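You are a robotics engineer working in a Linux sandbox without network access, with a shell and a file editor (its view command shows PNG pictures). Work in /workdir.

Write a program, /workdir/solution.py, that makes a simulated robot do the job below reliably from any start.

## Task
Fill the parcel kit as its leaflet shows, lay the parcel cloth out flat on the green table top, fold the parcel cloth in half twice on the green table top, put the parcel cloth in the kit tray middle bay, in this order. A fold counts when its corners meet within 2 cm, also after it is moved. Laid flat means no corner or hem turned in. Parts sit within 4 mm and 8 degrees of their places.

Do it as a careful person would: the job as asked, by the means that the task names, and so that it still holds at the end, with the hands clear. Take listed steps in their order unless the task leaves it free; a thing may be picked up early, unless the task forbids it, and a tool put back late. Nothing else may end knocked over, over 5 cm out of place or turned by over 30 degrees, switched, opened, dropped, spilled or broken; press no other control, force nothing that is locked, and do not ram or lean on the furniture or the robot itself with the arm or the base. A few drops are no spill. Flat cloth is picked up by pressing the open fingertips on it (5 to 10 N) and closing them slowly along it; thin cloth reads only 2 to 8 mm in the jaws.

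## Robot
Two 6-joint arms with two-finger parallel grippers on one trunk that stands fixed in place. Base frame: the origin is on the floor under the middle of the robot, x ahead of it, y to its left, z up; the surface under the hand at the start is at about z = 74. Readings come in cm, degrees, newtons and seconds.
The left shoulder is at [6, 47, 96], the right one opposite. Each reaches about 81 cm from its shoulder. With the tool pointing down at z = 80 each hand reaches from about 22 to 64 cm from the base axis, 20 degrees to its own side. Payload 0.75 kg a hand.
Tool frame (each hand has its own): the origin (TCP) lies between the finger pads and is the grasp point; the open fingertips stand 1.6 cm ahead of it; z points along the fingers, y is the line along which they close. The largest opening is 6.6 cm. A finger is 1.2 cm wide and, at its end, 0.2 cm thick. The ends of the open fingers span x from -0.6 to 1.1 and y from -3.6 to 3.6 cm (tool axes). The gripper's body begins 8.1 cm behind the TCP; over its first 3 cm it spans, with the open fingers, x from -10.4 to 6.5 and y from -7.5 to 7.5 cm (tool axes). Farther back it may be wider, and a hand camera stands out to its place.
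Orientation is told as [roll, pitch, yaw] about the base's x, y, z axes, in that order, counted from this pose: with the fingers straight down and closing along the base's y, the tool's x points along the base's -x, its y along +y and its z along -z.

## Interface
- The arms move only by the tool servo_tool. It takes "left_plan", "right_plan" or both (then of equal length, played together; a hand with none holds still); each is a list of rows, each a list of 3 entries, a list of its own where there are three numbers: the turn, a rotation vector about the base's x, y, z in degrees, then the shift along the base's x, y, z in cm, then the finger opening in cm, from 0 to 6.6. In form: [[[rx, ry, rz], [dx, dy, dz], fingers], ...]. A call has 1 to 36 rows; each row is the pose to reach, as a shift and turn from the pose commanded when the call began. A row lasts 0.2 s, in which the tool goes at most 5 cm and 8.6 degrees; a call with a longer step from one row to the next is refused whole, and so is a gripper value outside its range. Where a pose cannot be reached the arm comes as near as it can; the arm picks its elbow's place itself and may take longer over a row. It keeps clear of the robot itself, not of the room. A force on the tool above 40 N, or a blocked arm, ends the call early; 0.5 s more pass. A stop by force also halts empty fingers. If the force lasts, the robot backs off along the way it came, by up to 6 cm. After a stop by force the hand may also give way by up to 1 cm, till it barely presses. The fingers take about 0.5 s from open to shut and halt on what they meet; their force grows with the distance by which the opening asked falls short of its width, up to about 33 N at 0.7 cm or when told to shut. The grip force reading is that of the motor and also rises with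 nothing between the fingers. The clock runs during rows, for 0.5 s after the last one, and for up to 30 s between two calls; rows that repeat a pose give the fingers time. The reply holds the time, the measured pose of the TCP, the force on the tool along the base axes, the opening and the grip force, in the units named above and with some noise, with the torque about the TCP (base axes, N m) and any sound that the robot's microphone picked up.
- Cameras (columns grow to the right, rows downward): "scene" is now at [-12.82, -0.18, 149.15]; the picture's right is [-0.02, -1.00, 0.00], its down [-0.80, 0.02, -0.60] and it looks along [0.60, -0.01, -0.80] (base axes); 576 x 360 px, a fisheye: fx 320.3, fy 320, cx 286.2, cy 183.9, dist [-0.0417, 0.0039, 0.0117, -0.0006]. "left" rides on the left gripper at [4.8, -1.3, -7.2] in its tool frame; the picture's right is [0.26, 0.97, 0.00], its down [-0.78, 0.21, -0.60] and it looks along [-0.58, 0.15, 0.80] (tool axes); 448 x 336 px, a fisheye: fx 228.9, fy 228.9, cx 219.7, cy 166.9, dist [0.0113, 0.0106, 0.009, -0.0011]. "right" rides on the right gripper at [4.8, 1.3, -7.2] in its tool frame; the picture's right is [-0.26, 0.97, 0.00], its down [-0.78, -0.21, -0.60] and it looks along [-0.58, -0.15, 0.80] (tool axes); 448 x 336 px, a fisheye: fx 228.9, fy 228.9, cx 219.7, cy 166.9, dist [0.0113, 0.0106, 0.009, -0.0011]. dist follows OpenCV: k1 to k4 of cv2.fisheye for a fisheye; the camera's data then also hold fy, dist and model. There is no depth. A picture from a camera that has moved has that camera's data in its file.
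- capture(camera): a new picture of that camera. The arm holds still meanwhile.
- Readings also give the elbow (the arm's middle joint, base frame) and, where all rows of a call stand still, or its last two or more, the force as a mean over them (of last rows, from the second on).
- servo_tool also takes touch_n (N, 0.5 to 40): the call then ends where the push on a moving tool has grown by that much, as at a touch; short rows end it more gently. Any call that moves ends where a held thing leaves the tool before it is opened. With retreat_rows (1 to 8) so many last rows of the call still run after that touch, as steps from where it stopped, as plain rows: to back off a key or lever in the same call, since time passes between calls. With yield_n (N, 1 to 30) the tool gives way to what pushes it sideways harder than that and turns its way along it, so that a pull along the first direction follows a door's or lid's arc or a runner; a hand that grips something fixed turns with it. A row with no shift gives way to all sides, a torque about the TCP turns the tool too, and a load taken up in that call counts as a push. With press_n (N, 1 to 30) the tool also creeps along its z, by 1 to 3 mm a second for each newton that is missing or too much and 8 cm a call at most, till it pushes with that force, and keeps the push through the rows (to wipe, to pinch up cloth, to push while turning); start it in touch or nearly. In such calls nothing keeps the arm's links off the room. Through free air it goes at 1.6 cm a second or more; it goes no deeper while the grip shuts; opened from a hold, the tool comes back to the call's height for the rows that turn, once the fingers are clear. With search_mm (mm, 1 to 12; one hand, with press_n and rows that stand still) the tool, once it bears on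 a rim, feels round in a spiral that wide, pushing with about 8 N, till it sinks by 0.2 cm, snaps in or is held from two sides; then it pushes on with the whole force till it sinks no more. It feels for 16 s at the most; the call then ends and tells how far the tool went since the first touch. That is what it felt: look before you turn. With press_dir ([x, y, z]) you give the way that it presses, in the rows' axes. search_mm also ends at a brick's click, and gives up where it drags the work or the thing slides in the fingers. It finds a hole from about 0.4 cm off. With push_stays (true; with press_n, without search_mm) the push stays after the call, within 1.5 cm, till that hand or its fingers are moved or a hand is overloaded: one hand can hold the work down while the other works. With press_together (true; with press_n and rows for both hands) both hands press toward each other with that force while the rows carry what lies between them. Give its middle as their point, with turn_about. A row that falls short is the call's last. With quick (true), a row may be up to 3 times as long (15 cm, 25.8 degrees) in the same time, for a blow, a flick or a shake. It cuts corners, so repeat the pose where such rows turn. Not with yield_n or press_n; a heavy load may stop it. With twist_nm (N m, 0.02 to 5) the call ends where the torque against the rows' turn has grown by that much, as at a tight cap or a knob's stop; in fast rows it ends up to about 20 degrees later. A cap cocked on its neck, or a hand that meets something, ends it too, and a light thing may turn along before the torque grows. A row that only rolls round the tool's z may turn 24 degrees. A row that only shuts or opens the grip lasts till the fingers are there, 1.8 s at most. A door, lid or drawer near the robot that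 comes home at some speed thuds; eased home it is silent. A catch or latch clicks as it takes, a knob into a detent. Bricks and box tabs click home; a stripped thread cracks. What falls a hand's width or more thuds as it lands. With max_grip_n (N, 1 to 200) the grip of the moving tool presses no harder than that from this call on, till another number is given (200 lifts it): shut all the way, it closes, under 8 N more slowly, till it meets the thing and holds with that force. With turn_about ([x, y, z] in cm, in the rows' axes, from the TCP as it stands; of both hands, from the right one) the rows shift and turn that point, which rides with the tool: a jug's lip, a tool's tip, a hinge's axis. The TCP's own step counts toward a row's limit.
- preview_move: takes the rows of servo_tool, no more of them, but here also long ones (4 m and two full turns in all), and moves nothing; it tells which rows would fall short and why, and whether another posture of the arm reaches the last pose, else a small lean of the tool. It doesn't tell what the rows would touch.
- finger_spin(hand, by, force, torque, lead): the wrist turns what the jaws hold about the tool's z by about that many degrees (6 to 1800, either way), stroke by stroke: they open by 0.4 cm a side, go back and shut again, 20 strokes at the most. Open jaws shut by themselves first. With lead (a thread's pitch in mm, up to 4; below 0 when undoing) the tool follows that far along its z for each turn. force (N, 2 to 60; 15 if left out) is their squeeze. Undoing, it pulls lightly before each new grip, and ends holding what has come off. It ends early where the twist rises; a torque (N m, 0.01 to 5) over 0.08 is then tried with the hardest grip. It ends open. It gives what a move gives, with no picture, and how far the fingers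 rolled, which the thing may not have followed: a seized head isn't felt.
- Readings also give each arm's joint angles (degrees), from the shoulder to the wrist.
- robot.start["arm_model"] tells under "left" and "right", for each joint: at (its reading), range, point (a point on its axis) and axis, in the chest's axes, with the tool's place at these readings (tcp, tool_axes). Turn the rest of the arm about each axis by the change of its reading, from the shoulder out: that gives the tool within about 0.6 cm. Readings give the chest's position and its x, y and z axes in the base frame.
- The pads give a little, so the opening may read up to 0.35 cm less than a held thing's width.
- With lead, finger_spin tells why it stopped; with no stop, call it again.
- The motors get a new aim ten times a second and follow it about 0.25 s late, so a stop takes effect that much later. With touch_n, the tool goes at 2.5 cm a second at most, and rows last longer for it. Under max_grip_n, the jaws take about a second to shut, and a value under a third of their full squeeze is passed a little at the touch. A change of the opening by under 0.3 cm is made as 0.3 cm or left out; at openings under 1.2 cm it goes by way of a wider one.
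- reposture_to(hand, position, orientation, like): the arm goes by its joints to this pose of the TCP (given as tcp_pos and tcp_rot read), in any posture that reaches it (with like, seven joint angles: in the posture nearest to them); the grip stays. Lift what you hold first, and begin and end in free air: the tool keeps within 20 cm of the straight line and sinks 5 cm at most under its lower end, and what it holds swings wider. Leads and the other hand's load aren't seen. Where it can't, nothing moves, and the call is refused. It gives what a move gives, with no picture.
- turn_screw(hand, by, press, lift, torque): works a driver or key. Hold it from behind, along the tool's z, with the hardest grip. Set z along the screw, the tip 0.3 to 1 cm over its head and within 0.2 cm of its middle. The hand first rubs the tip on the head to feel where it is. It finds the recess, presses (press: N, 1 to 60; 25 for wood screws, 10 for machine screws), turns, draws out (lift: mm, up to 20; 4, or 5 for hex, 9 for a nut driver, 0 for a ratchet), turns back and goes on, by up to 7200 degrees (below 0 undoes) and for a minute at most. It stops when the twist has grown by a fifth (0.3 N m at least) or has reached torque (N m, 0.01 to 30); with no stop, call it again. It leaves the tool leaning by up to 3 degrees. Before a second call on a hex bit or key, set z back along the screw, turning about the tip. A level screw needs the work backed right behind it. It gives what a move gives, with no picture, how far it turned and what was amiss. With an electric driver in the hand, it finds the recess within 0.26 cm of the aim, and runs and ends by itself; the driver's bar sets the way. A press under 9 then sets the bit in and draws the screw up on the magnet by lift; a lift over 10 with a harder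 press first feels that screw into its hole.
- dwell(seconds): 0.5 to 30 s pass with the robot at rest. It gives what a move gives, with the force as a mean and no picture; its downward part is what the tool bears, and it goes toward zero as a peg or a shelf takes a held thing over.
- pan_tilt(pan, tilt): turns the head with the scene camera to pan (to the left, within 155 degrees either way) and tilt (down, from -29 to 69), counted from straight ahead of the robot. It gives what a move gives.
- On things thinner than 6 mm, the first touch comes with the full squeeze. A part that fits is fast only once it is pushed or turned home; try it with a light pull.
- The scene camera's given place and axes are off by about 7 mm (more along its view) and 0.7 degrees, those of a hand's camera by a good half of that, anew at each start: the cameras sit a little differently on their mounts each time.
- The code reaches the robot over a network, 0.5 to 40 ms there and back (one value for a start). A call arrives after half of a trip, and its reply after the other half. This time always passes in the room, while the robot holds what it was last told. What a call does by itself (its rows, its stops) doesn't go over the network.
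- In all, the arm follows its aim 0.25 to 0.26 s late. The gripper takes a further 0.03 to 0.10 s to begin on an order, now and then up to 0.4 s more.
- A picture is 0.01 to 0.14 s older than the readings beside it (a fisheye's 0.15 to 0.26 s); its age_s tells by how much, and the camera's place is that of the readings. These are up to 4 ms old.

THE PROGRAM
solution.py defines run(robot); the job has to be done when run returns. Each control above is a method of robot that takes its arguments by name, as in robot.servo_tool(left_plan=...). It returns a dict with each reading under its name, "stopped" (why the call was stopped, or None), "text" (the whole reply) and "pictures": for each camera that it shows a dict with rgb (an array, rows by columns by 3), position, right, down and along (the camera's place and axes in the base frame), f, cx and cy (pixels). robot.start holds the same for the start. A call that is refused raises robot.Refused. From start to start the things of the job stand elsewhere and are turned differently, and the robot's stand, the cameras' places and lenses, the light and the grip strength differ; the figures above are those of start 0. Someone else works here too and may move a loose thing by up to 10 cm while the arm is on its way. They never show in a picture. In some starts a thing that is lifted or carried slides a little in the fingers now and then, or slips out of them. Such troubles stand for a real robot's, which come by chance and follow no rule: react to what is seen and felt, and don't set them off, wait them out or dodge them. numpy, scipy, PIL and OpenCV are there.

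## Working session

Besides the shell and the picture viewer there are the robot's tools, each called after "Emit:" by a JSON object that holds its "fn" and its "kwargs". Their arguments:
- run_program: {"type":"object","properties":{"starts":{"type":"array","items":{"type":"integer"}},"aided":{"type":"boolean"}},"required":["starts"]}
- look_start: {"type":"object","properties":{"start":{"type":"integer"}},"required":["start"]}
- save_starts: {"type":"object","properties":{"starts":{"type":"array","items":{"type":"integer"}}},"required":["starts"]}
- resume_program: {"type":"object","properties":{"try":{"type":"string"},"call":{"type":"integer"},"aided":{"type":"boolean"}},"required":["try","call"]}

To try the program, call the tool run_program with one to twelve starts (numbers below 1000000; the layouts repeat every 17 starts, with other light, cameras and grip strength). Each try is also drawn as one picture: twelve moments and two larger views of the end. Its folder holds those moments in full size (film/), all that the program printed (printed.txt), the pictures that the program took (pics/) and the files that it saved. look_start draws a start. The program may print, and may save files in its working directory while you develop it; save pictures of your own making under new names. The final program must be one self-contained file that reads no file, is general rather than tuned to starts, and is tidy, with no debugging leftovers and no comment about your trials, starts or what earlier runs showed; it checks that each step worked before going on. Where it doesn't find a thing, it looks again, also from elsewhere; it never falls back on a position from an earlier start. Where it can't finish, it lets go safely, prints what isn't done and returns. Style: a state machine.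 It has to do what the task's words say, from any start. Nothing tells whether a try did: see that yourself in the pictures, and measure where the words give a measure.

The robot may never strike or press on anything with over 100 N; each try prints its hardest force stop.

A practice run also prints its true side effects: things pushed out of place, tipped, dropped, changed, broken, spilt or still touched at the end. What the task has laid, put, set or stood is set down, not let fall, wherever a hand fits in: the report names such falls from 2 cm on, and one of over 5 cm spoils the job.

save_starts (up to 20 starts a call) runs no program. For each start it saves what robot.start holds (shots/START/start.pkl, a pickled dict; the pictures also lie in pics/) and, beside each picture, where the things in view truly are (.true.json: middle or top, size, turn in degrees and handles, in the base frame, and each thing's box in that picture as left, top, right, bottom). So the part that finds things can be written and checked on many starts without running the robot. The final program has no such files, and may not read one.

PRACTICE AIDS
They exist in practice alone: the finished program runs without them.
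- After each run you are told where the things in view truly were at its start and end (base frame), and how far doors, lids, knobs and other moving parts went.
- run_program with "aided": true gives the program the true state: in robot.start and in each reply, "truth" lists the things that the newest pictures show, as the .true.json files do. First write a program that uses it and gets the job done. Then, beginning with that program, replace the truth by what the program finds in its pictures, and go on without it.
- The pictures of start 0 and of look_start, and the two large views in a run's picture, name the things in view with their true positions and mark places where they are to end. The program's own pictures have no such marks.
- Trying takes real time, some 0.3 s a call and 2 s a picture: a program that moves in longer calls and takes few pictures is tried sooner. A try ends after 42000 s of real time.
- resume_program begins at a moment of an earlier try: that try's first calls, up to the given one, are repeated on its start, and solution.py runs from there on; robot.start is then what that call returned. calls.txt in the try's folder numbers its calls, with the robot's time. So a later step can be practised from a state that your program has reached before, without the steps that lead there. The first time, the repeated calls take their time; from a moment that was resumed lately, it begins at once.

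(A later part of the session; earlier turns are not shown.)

```bash
cd /workdir && ls src dev runs | head -150 && wc -l src/*.py
```

```text
## 29 Dec 01:45: 016 fold: hem between hands rolled back, leading finger in a loop dragged cloth. Building own offline cloth sim (dev/jit.py, dev/sim.py) to screen strategies.
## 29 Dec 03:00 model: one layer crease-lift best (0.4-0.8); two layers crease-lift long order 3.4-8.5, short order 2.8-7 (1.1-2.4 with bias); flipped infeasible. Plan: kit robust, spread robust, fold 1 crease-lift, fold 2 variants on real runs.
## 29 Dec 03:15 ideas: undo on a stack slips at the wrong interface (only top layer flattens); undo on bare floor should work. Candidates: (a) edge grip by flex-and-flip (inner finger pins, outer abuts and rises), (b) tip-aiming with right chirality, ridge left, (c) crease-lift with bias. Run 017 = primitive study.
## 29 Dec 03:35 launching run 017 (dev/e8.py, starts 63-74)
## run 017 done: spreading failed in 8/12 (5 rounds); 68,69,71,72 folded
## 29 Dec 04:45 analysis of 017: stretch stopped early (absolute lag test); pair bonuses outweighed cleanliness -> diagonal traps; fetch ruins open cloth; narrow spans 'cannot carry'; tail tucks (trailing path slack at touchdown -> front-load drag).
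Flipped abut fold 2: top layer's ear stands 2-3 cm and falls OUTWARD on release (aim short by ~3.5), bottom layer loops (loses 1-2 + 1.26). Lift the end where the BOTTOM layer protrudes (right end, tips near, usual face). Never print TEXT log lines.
dev:
__pycache__
a1.py
bench.pkl
build.py
cal1.pkl
cal1.py
cal2.py
cal2g.py
cal3.py
cal4.py
cal_0.pkl
cal_10.pkl
cal_7.pkl
cam.py
carve.py
ck.py
col.py
cv.py
d1.py
dbg.py
e1.py
e2.py
e3.py
e4.py
e5.py
e6.py
e7.py
e8.py
e8_tail.py
fake.py
fit0.py
flatlog.py
hangs.py
inhand.pkl
inhand_fits.pkl
jit.py
kin.py
lib.py
m.py
prim.py
q1.py
queue.json
resume.txt
rounds.py
s1.py
s2.py
s3.out
s3.py
sim.py
strat.py
t1.py
t10.py
t11.py
t12.py
t13.py
t14.py
t15.py
t16.py
t17.py
t18.py
t19.py
t2.py
t20.py
t21.py
t22.py
t23.py
t24.py
t25.py
t26.py
t27.py
t28.py
t3.py
t30.py
t31.py
t32.py
t33.py
t4.py
t5.py
t6.py
t7.py
t8.py
t9.py
tops.py
vw.py
xp.py
z2.py
zoom.py
zoom1.py

runs:
002_start0
003_start0
003_start10
003_start7
004_start0
005_start0
006_start0
007_start0
008_start0
008_start1
008_start2
009_start0
009_start1
009_start13
009_start15
009_start2
009_start3
009_start4
009_start5
009_start6
009_start8
010_start0
010_start1
010_start10
010_start13
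010_start15
010_start16
010_start2
010_start3
010_start4
010_start5
010_start6
010_start8
011_start0
012_start3
013_start0
014_start17
014_start18
014_start19
014_start20
014_start21
014_start22
014_start24
014_start25
014_start26
014_start28
014_start29
014_start31
015_start34
015_start35
015_start36
015_start37
015_start39
015_start41
015_start42
015_start44
015_start46
015_start47
015_start48
   326 src/a_base.py
   565 src/b_vision.py
    58 src/c_calib.py
   315 src/d_rig.py
   275 src/e_find.py
   145 src/e_outline.py
   558 src/f_kit.py
   286 src/g_cloth.py
   400 src/h_cloth.py
   155 src/z_job.py
  3083 total
```

```bash
cd /workdir && cat src/g_cloth.py
```

```text
# ---------------------------------------------------------------- handling cloth

LEANS = np.array([np.zeros(3)] + [angle * axis for angle in (12, 24, 36, 48) for axis in ring(12)])
LEANED = np.array([rot(lean) for lean in LEANS])


def trailing(end, away, length, drag, slack=0.0):
    """Stops that lay hanging cloth down so that it trails from just short of end in the direction away.

    Its tail meets the table on a slant and is dragged a little; the slack is piled up halfway along.
    """
    shares, piled = np.array([[1.0, 1.0, 0.75, 0.5, 0.5, 0.25, 0.1], [1, 1, 1, 1, 0, 0, 0]])[..., None]
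    length -= slack
    stops = (end + ((length + drag - 3) * shares - 0.09 * length * np.sin(np.pi * shares)) * away
             + (length * shares + slack * piled + 0.7) * Z)
    stops[0] += 3 * away + 3.5 * Z
    return stops


def upright_yaw(T):
    return heading(swing(T[:3, 2], -Z) @ T[:3, 1]) - 90


def contact(T):
    """The point of the shut fingertips that bears on the table at this pose, in the tool's axes."""
    return PAD - 0.85 * np.clip(T[..., 2, :1] / 0.2, -1, 1) * X


class Grab:
    """A pinch: the open fingertips stand about a point, and the hand moves on by its draw while they shut.

    They close along a heading, give or take the slack; the heel raises the finger on the heading's side.
    The cloth is then carried through the stops (places for the fingertips, with the hand's spins about
    the vertical) to the landing, a pinch that is undone.
    """

    def __init__(self, point, closing, opening, draw=np.zeros(3), slack=0, heel=0.0):
        self.point, self.closing, self.opening, self.draw, self.slack = point, closing, opening, draw, slack
        self.heel = rot(heel * turn(2, closing - 90)[:, 0])
        self.stops, self.spins, self.landing = (), (), None

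    @property
    def shut(self):
        return self.point + self.draw

    def attitudes(self, yaw):
        """The orientations of the tool that serve at this yaw, and their costs."""
        pitches = np.arange(-48, 49, 4)
        return self.heel @ tool(yaw, pitches), (pitches / 28) ** 2

    def widen(self, by):
        """Opens it wider, on the side to which the hand draws; tells how far that moves the shut fingers."""
        by = min(by, OPEN - self.opening)
        shift = by / 2 * unit(self.draw)
        self.point, self.draw, self.opening = self.point + shift, self.draw + shift, self.opening + by
        return 2 * shift


class Ear:
    """A corner whose edges run along and across, with a line that leads into the cloth from so far inside them."""

    def __init__(self, tip, along, across, angle, margins):
        self.tip, self.along, self.across = tip, along, across
        self.start = tip + np.dot(margins, (along, across))
        self.way = turn(2, angle)[:2, 0] @ (along, across)

    def at(self, depth):
        return self.start + depth * self.way

    def pinch(self, opening, heel=0.0):
        """Gathers the ear towards the inner finger, which stands still."""
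        return Grab(self.at(opening / 2), heading(self.way), opening, opening / 2 * self.way, heel=heel)


class Hands:
    """Pinches cloth with one hand or both, carries it and lays it down."""

    def __init__(self, rig, cloth):
        self.rig, self.cloth = rig, cloth

    @property
    def holding(self):
        return [arm for arm in self.rig.arms if arm.grip == 0 and not arm.load and arm.width > 0.07]

    # ------------------------------------------------------------ planning

    def stances(self, arm, point, yaw):
        """Poses and costs for holding the fingertips at a point."""
        R = LEANED @ tool(yaw)
        poses = pose(point - R @ PAD, R)
        return poses, (norm(LEANS) / 30) ** 2 + self.rig.effort(arm, poses, poses, 1.5, [self.cloth])

    def footings(self, arm, grab, yaw):
        """For each yaw about this one: that yaw, and poses and costs for the shut fingers."""
        for off in range(-grab.slack, grab.slack + 1, 15):
            R, costs = grab.attitudes(yaw + off)
            poses = pose(grab.point, R) @ pose(-contact(R))
            poses[:, 2, 3] += grab.point[2] - lowest_tip(poses, grab.opening)
            efforts = self.rig.effort(arm, poses, shifted(poses, 5 * Z), grab.opening, [self.cloth])
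            if grab.draw.any():
                poses = shifted(poses, grab.draw)
                efforts = np.maximum(efforts, self.rig.effort(arm, poses, poses, 1.5, [self.cloth]))
            yield yaw + off, poses, costs + (off / 25) ** 2 + efforts

    def pinches(self, arm, grab):
        return [entry for flip in (-90, 90) for entry in self.footings(arm, grab, grab.closing + flip)
                if np.isfinite(entry[2]).any()]

    def landings(self, arm, grab, yaw):
        """Poses and costs for undoing this pinch, for a hand that comes with about this yaw."""
        _, poses, costs = zip(*self.footings(arm, grab, yaw + wrap(grab.closing + 90 - yaw, 180)))
        return np.concatenate(poses), np.concatenate(costs)

    def ease(self, arm, grab):
        return min((costs.min() for _, _, costs in self.pinches(arm, grab)), default=np.inf)

    def courses(self, arm, grab):
        """For each yaw at which the hand can pinch: the poses and costs at the pinch, each stop and the landing."""
        for yaw, poses, costs in self.pinches(arm, grab):
            last = [self.landings(arm, grab.landing, yaw + grab.spins[-1])] if grab.landing else []
            course = [(poses, costs)]
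            for stop, spin in zip(grab.stops, grab.spins):
                if all(np.isfinite(costs).any() for _, costs in course + last):
                    course.append(self.stances(arm, stop, yaw + spin))
            if all(np.isfinite(costs).any() for _, costs in course + last):
                yield course + last

    def together(self, choices, before):
        """The cheapest cost and poses, one of each hand's choices, that keep the hands apart."""
        ranked = []
        for arm, (poses, costs) in choices.items():
            if before:
                jumps = np.abs(arm.ik(poses)[0] - arm.ik(before[arm])[0]).max(1)
                costs = np.where(jumps < 150, costs + norm(poses[:, :3, 2] - before[arm][:3, 2]), np.inf)
            best = np.argsort(costs)[:min(28, np.isfinite(costs).sum())]
            centres, radii = arm.balls(poses[best], 2.5)
            ranked.append([(costs[k], poses[k], (own, radii)) for k, own in zip(best, centres)])
        for entries in sorted(itertools.product(*ranked), key=lambda entries: sum(e[0] for e in entries)):
            if len(entries) == 1 or apart(entries[0][2], entries[1][2]) > 2.0:
                return sum(e[0] for e in entries), {arm: e[1] for arm, e in zip(choices, entries)}
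        return np.inf, None

    def plan(self, grabs):
        """The cost, and the hands' poses at the pinch, each stop and the landing."""
        def least(courses):
            return sum(costs.min() * (0.2 if k else 1) for course in courses for k, (_, costs) in enumerate(course))

        best = (np.inf, None)
        options = itertools.product(*(list(self.courses(arm, grab)) for arm, grab in grabs.items()))
        for courses in sorted(options, key=least)[:25]:
            total, plan = 0, []
            for choices in zip(*courses):
                if max(total, least(courses)) < best[0]:
                    cost, poses = self.together(dict(zip(grabs, choices)), plan and plan[-1])
                    total += cost * (0.2 if plan else 1)
                    plan.append(poses)
            if len(plan) == len(courses[0]) and total < best[0]:
                best = (total, plan)
        return best

    def onward(self, stops, landings=None):
        """The poses that take the hands on through these stops, and to their landings; None if there are none."""
        yaws = {arm: upright_yaw(arm.tcp) for arm in stops}
        steps = [{arm: self.stances(arm, point, yaws[arm]) for arm, point in zip(stops, points)}
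                 for points in zip(*stops.values())]
        if landings:
            steps.append({arm: self.landings(arm, grab, yaws[arm]) for arm, grab in landings.items()})
        plan = [{arm: arm.tcp for arm in stops}]
        for choices in steps:
            plan.append(self.together(choices, plan[-1])[1])
            if not plan[-1]:
                return None
        return plan[1:]

    # ------------------------------------------------------------ moving

    def staging(self, arm, T, away):
        """A pose in free air, farther from the other hand, from which the tool glides to T."""
        poses = np.array([shifted(T, 1.5 * away + back * unit(arm.shoulder - pos(T)) + up * Z)
                          for back, up in ((5, 3), (5, 8), (2.5, 8), (0, 8))] + [T])
        ways = np.array([shifted(T, share * (pos(poses) - pos(T))) for share in (1, 0.7, 0.4)])
        gaps = self.rig.clearance(arm, ways.reshape(-1, 4, 4), alone=True).reshape(3, -1) + [[0], [0.5], [1]]
        return poses[np.where(arm.ik(poses)[1] > 0, np.minimum(gaps.min(0), 2.0), -np.inf).argmax()]

    def hover(self, poses, openings):
        """Brings the hands over these poses, and parks a hand that has none."""
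        for arm, opening in openings.items():
            arm.grip = opening
        above = {arm: shifted(T, 5 * Z) for arm, T in poses.items()}
        goals = {arm: arm.park for arm in self.rig.arms if norm(pos(arm.tcp) - pos(arm.park)) > 3} | above
        crowded = len(above) == 2 and apart(*(arm.balls(T, OPEN) for arm, T in above.items())) < 7
        if crowded:
            middle = np.mean([pos(T) for T in above.values()], 0)
            goals = {arm: self.staging(arm, T, unit(pos(T) - middle)) for arm, T in above.items()}
        self.rig.go_all(goals)
        if crowded:
            self.rig.glide({arm: [T] for arm, T in above.items()})

    def press(self, poses, force):
        """Presses the fingertips down at these poses; gives the poses at which they bear."""
        def push(poses):
            self.rig.must({arm: np.array([arm.pressing(arm.ik(T)[0], share * force) for share in (0, 0.4, 0.8, 1)])
                           for arm, T in poses.items()}, free=False, cloth="pressed")

        self.rig.glide({arm: [shifted(T, 0.3 * Z)] for arm, T in poses.items()}, 0.6, free=False, cloth="held")
        push(poses)
        gaps = {arm: arm.tcp[2, 3] - T[2, 3] for arm, T in poses.items()}
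        others = {arm: shifted(poses[arm], (gap - 0.1 * (gap > 0)) * Z) for arm, gap in gaps.items() if abs(gap - 0.05) > 0.25}
        if others:
            push(others)
        log('pressed', [(pos(a.tcp) - pos(T), a.force, a.tcp[2, 1] * 57, a.tcp[2, 0] * 57) for a, T in poses.items()])  # DBG
        return poses | others

    def stroke(self, poses, moves, openings, force):
        """Presses the fingertips down and draws them along, while they slowly go to these openings."""
        poses = self.press(poses, force)
        rows = int(max(abs(openings[arm] - arm.width) for arm in poses) / 0.35) + 1
        shares = np.linspace(0, 1, rows + 1)[1:, None]
        paths = {arm: np.array([arm.pressing(q, force) for q in arm.ik(shifted(T, shares * moves[arm]))[0]])
                 for arm, T in poses.items()}
        self.rig.must(paths, free=False, openings=openings, cloth="pressed", max_grip_n=200)
        log('stroked', [(pos(a.tcp) - pos(T) - moves[a], a.force, a.width) for a, T in poses.items()])  # DBG

    def lift(self, arms, height):
        """Raises the fingertips to this height, whether or not the pleats stay in them."""
        self.rig.glide({arm: [shifted(arm.tcp, (TABLE + height - lowest_tip(arm.tcp)) * Z)] for arm in arms},
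                       0.9, free=False, cloth="held")

    def take(self, grabs, poses, least, force=9):
        """Pinches until each hand holds cloth of at least its given thickness."""
        for attempt in range(4):
            starts = {arm: shifted(T, -grabs[arm].draw) for arm, T in poses.items()}
            self.rig.glide({arm: [shifted(T, Z)] for arm, T in starts.items()})
            self.stroke(starts, {arm: grabs[arm].draw for arm in poses}, dict.fromkeys(poses, 0), force + attempt)
            self.lift(poses, 2.0)
            log('lifted', attempt, [(a.name, grabs[a].opening, a.width) for a in poses]); dbg.shots(self, 'pinched')  # DBG
            poses = {arm: T for arm, T in poses.items() if arm.width < (least[arm] if attempt < 2 else 0.07)}
            if not poses:
                return
            if any(grabs[arm].draw.any() for arm in poses):
                self.undo(grabs, poses)
            poses = {arm: shifted(T, grabs[arm].widen(0.5)) for arm, T in poses.items()}
            self.rig.fingers({arm: grabs[arm].opening for arm in poses})
        raise Retry("a pinch caught no cloth")

    def carry(self, plan, step=2.0, free=False):
        if not plan:
            raise Retry("the hands cannot carry the cloth that way")
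        self.rig.glide({arm: [poses[arm] for poses in plan] for arm in plan[0]}, step, free=free, cloth="held")
        if len(self.holding) < len(plan[0]):
            raise Retry("the cloth has left the fingers")

    def stretch(self, poses):
        """Draws the hands apart along y until the cloth holds them back; tells how far apart they are then."""
        left, right = self.rig.arms
        for _ in range(22):
            poses = {left: shifted(poses[left], 0.8 * Y), right: shifted(poses[right], -0.8 * Y)}
            self.carry([poses], 1.0)
            span = norm(apply(left.tcp, PAD) - apply(right.tcp, PAD))
            if (poses[left] - poses[right] - left.tcp + right.tcp)[1, 3] > 0.6 or span > 41:
                break
        return span

    def undo(self, grabs, poses):
        """Opens the fingers while they press, which smooths the cloth between them."""
        self.stroke(poses, {arm: -grabs[arm].draw for arm in poses}, {arm: grabs[arm].opening for arm in poses}, 6)
        self.lift(poses, 1.8)

    def lay(self, grabs, plan):
        """Carries the cloth along the plan, undoes the pinches at its end, and draws the hands back."""
        self.carry(plan and plan[:-1] + [{arm: shifted(T, up * Z) for arm, T in plan[-1].items()} for up in (2.4, 0.9)], 1.7)
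        dbg.shots(self, 'landing')  # DBG
        self.undo(grabs, plan[-1])
        self.rig.glide({arm: [shifted(arm.tcp, 7 * Z)] for arm in grabs})

    def loosen(self, moves, opening):
        """Opens the fingers a little where they stand, and draws the hands out of the cloth by these moves."""
        self.rig.fingers(dict.fromkeys(moves, opening), step=0.9)
        dbg.shots(self, 'opened')  # DBG
        self.rig.glide({arm: [shifted(arm.tcp, move), shifted(arm.tcp, move + 7 * Z)] for arm, move in moves.items()},
                       1.4, free=False, cloth="held")

    def release(self, arms):
        self.rig.fingers({arm: 4.0 for arm in arms}, step=1.5)
        self.rig.glide({arm: [shifted(arm.tcp, 2 * Z), shifted(arm.tcp, 9 * Z)] for arm in arms}, 1.8)
```

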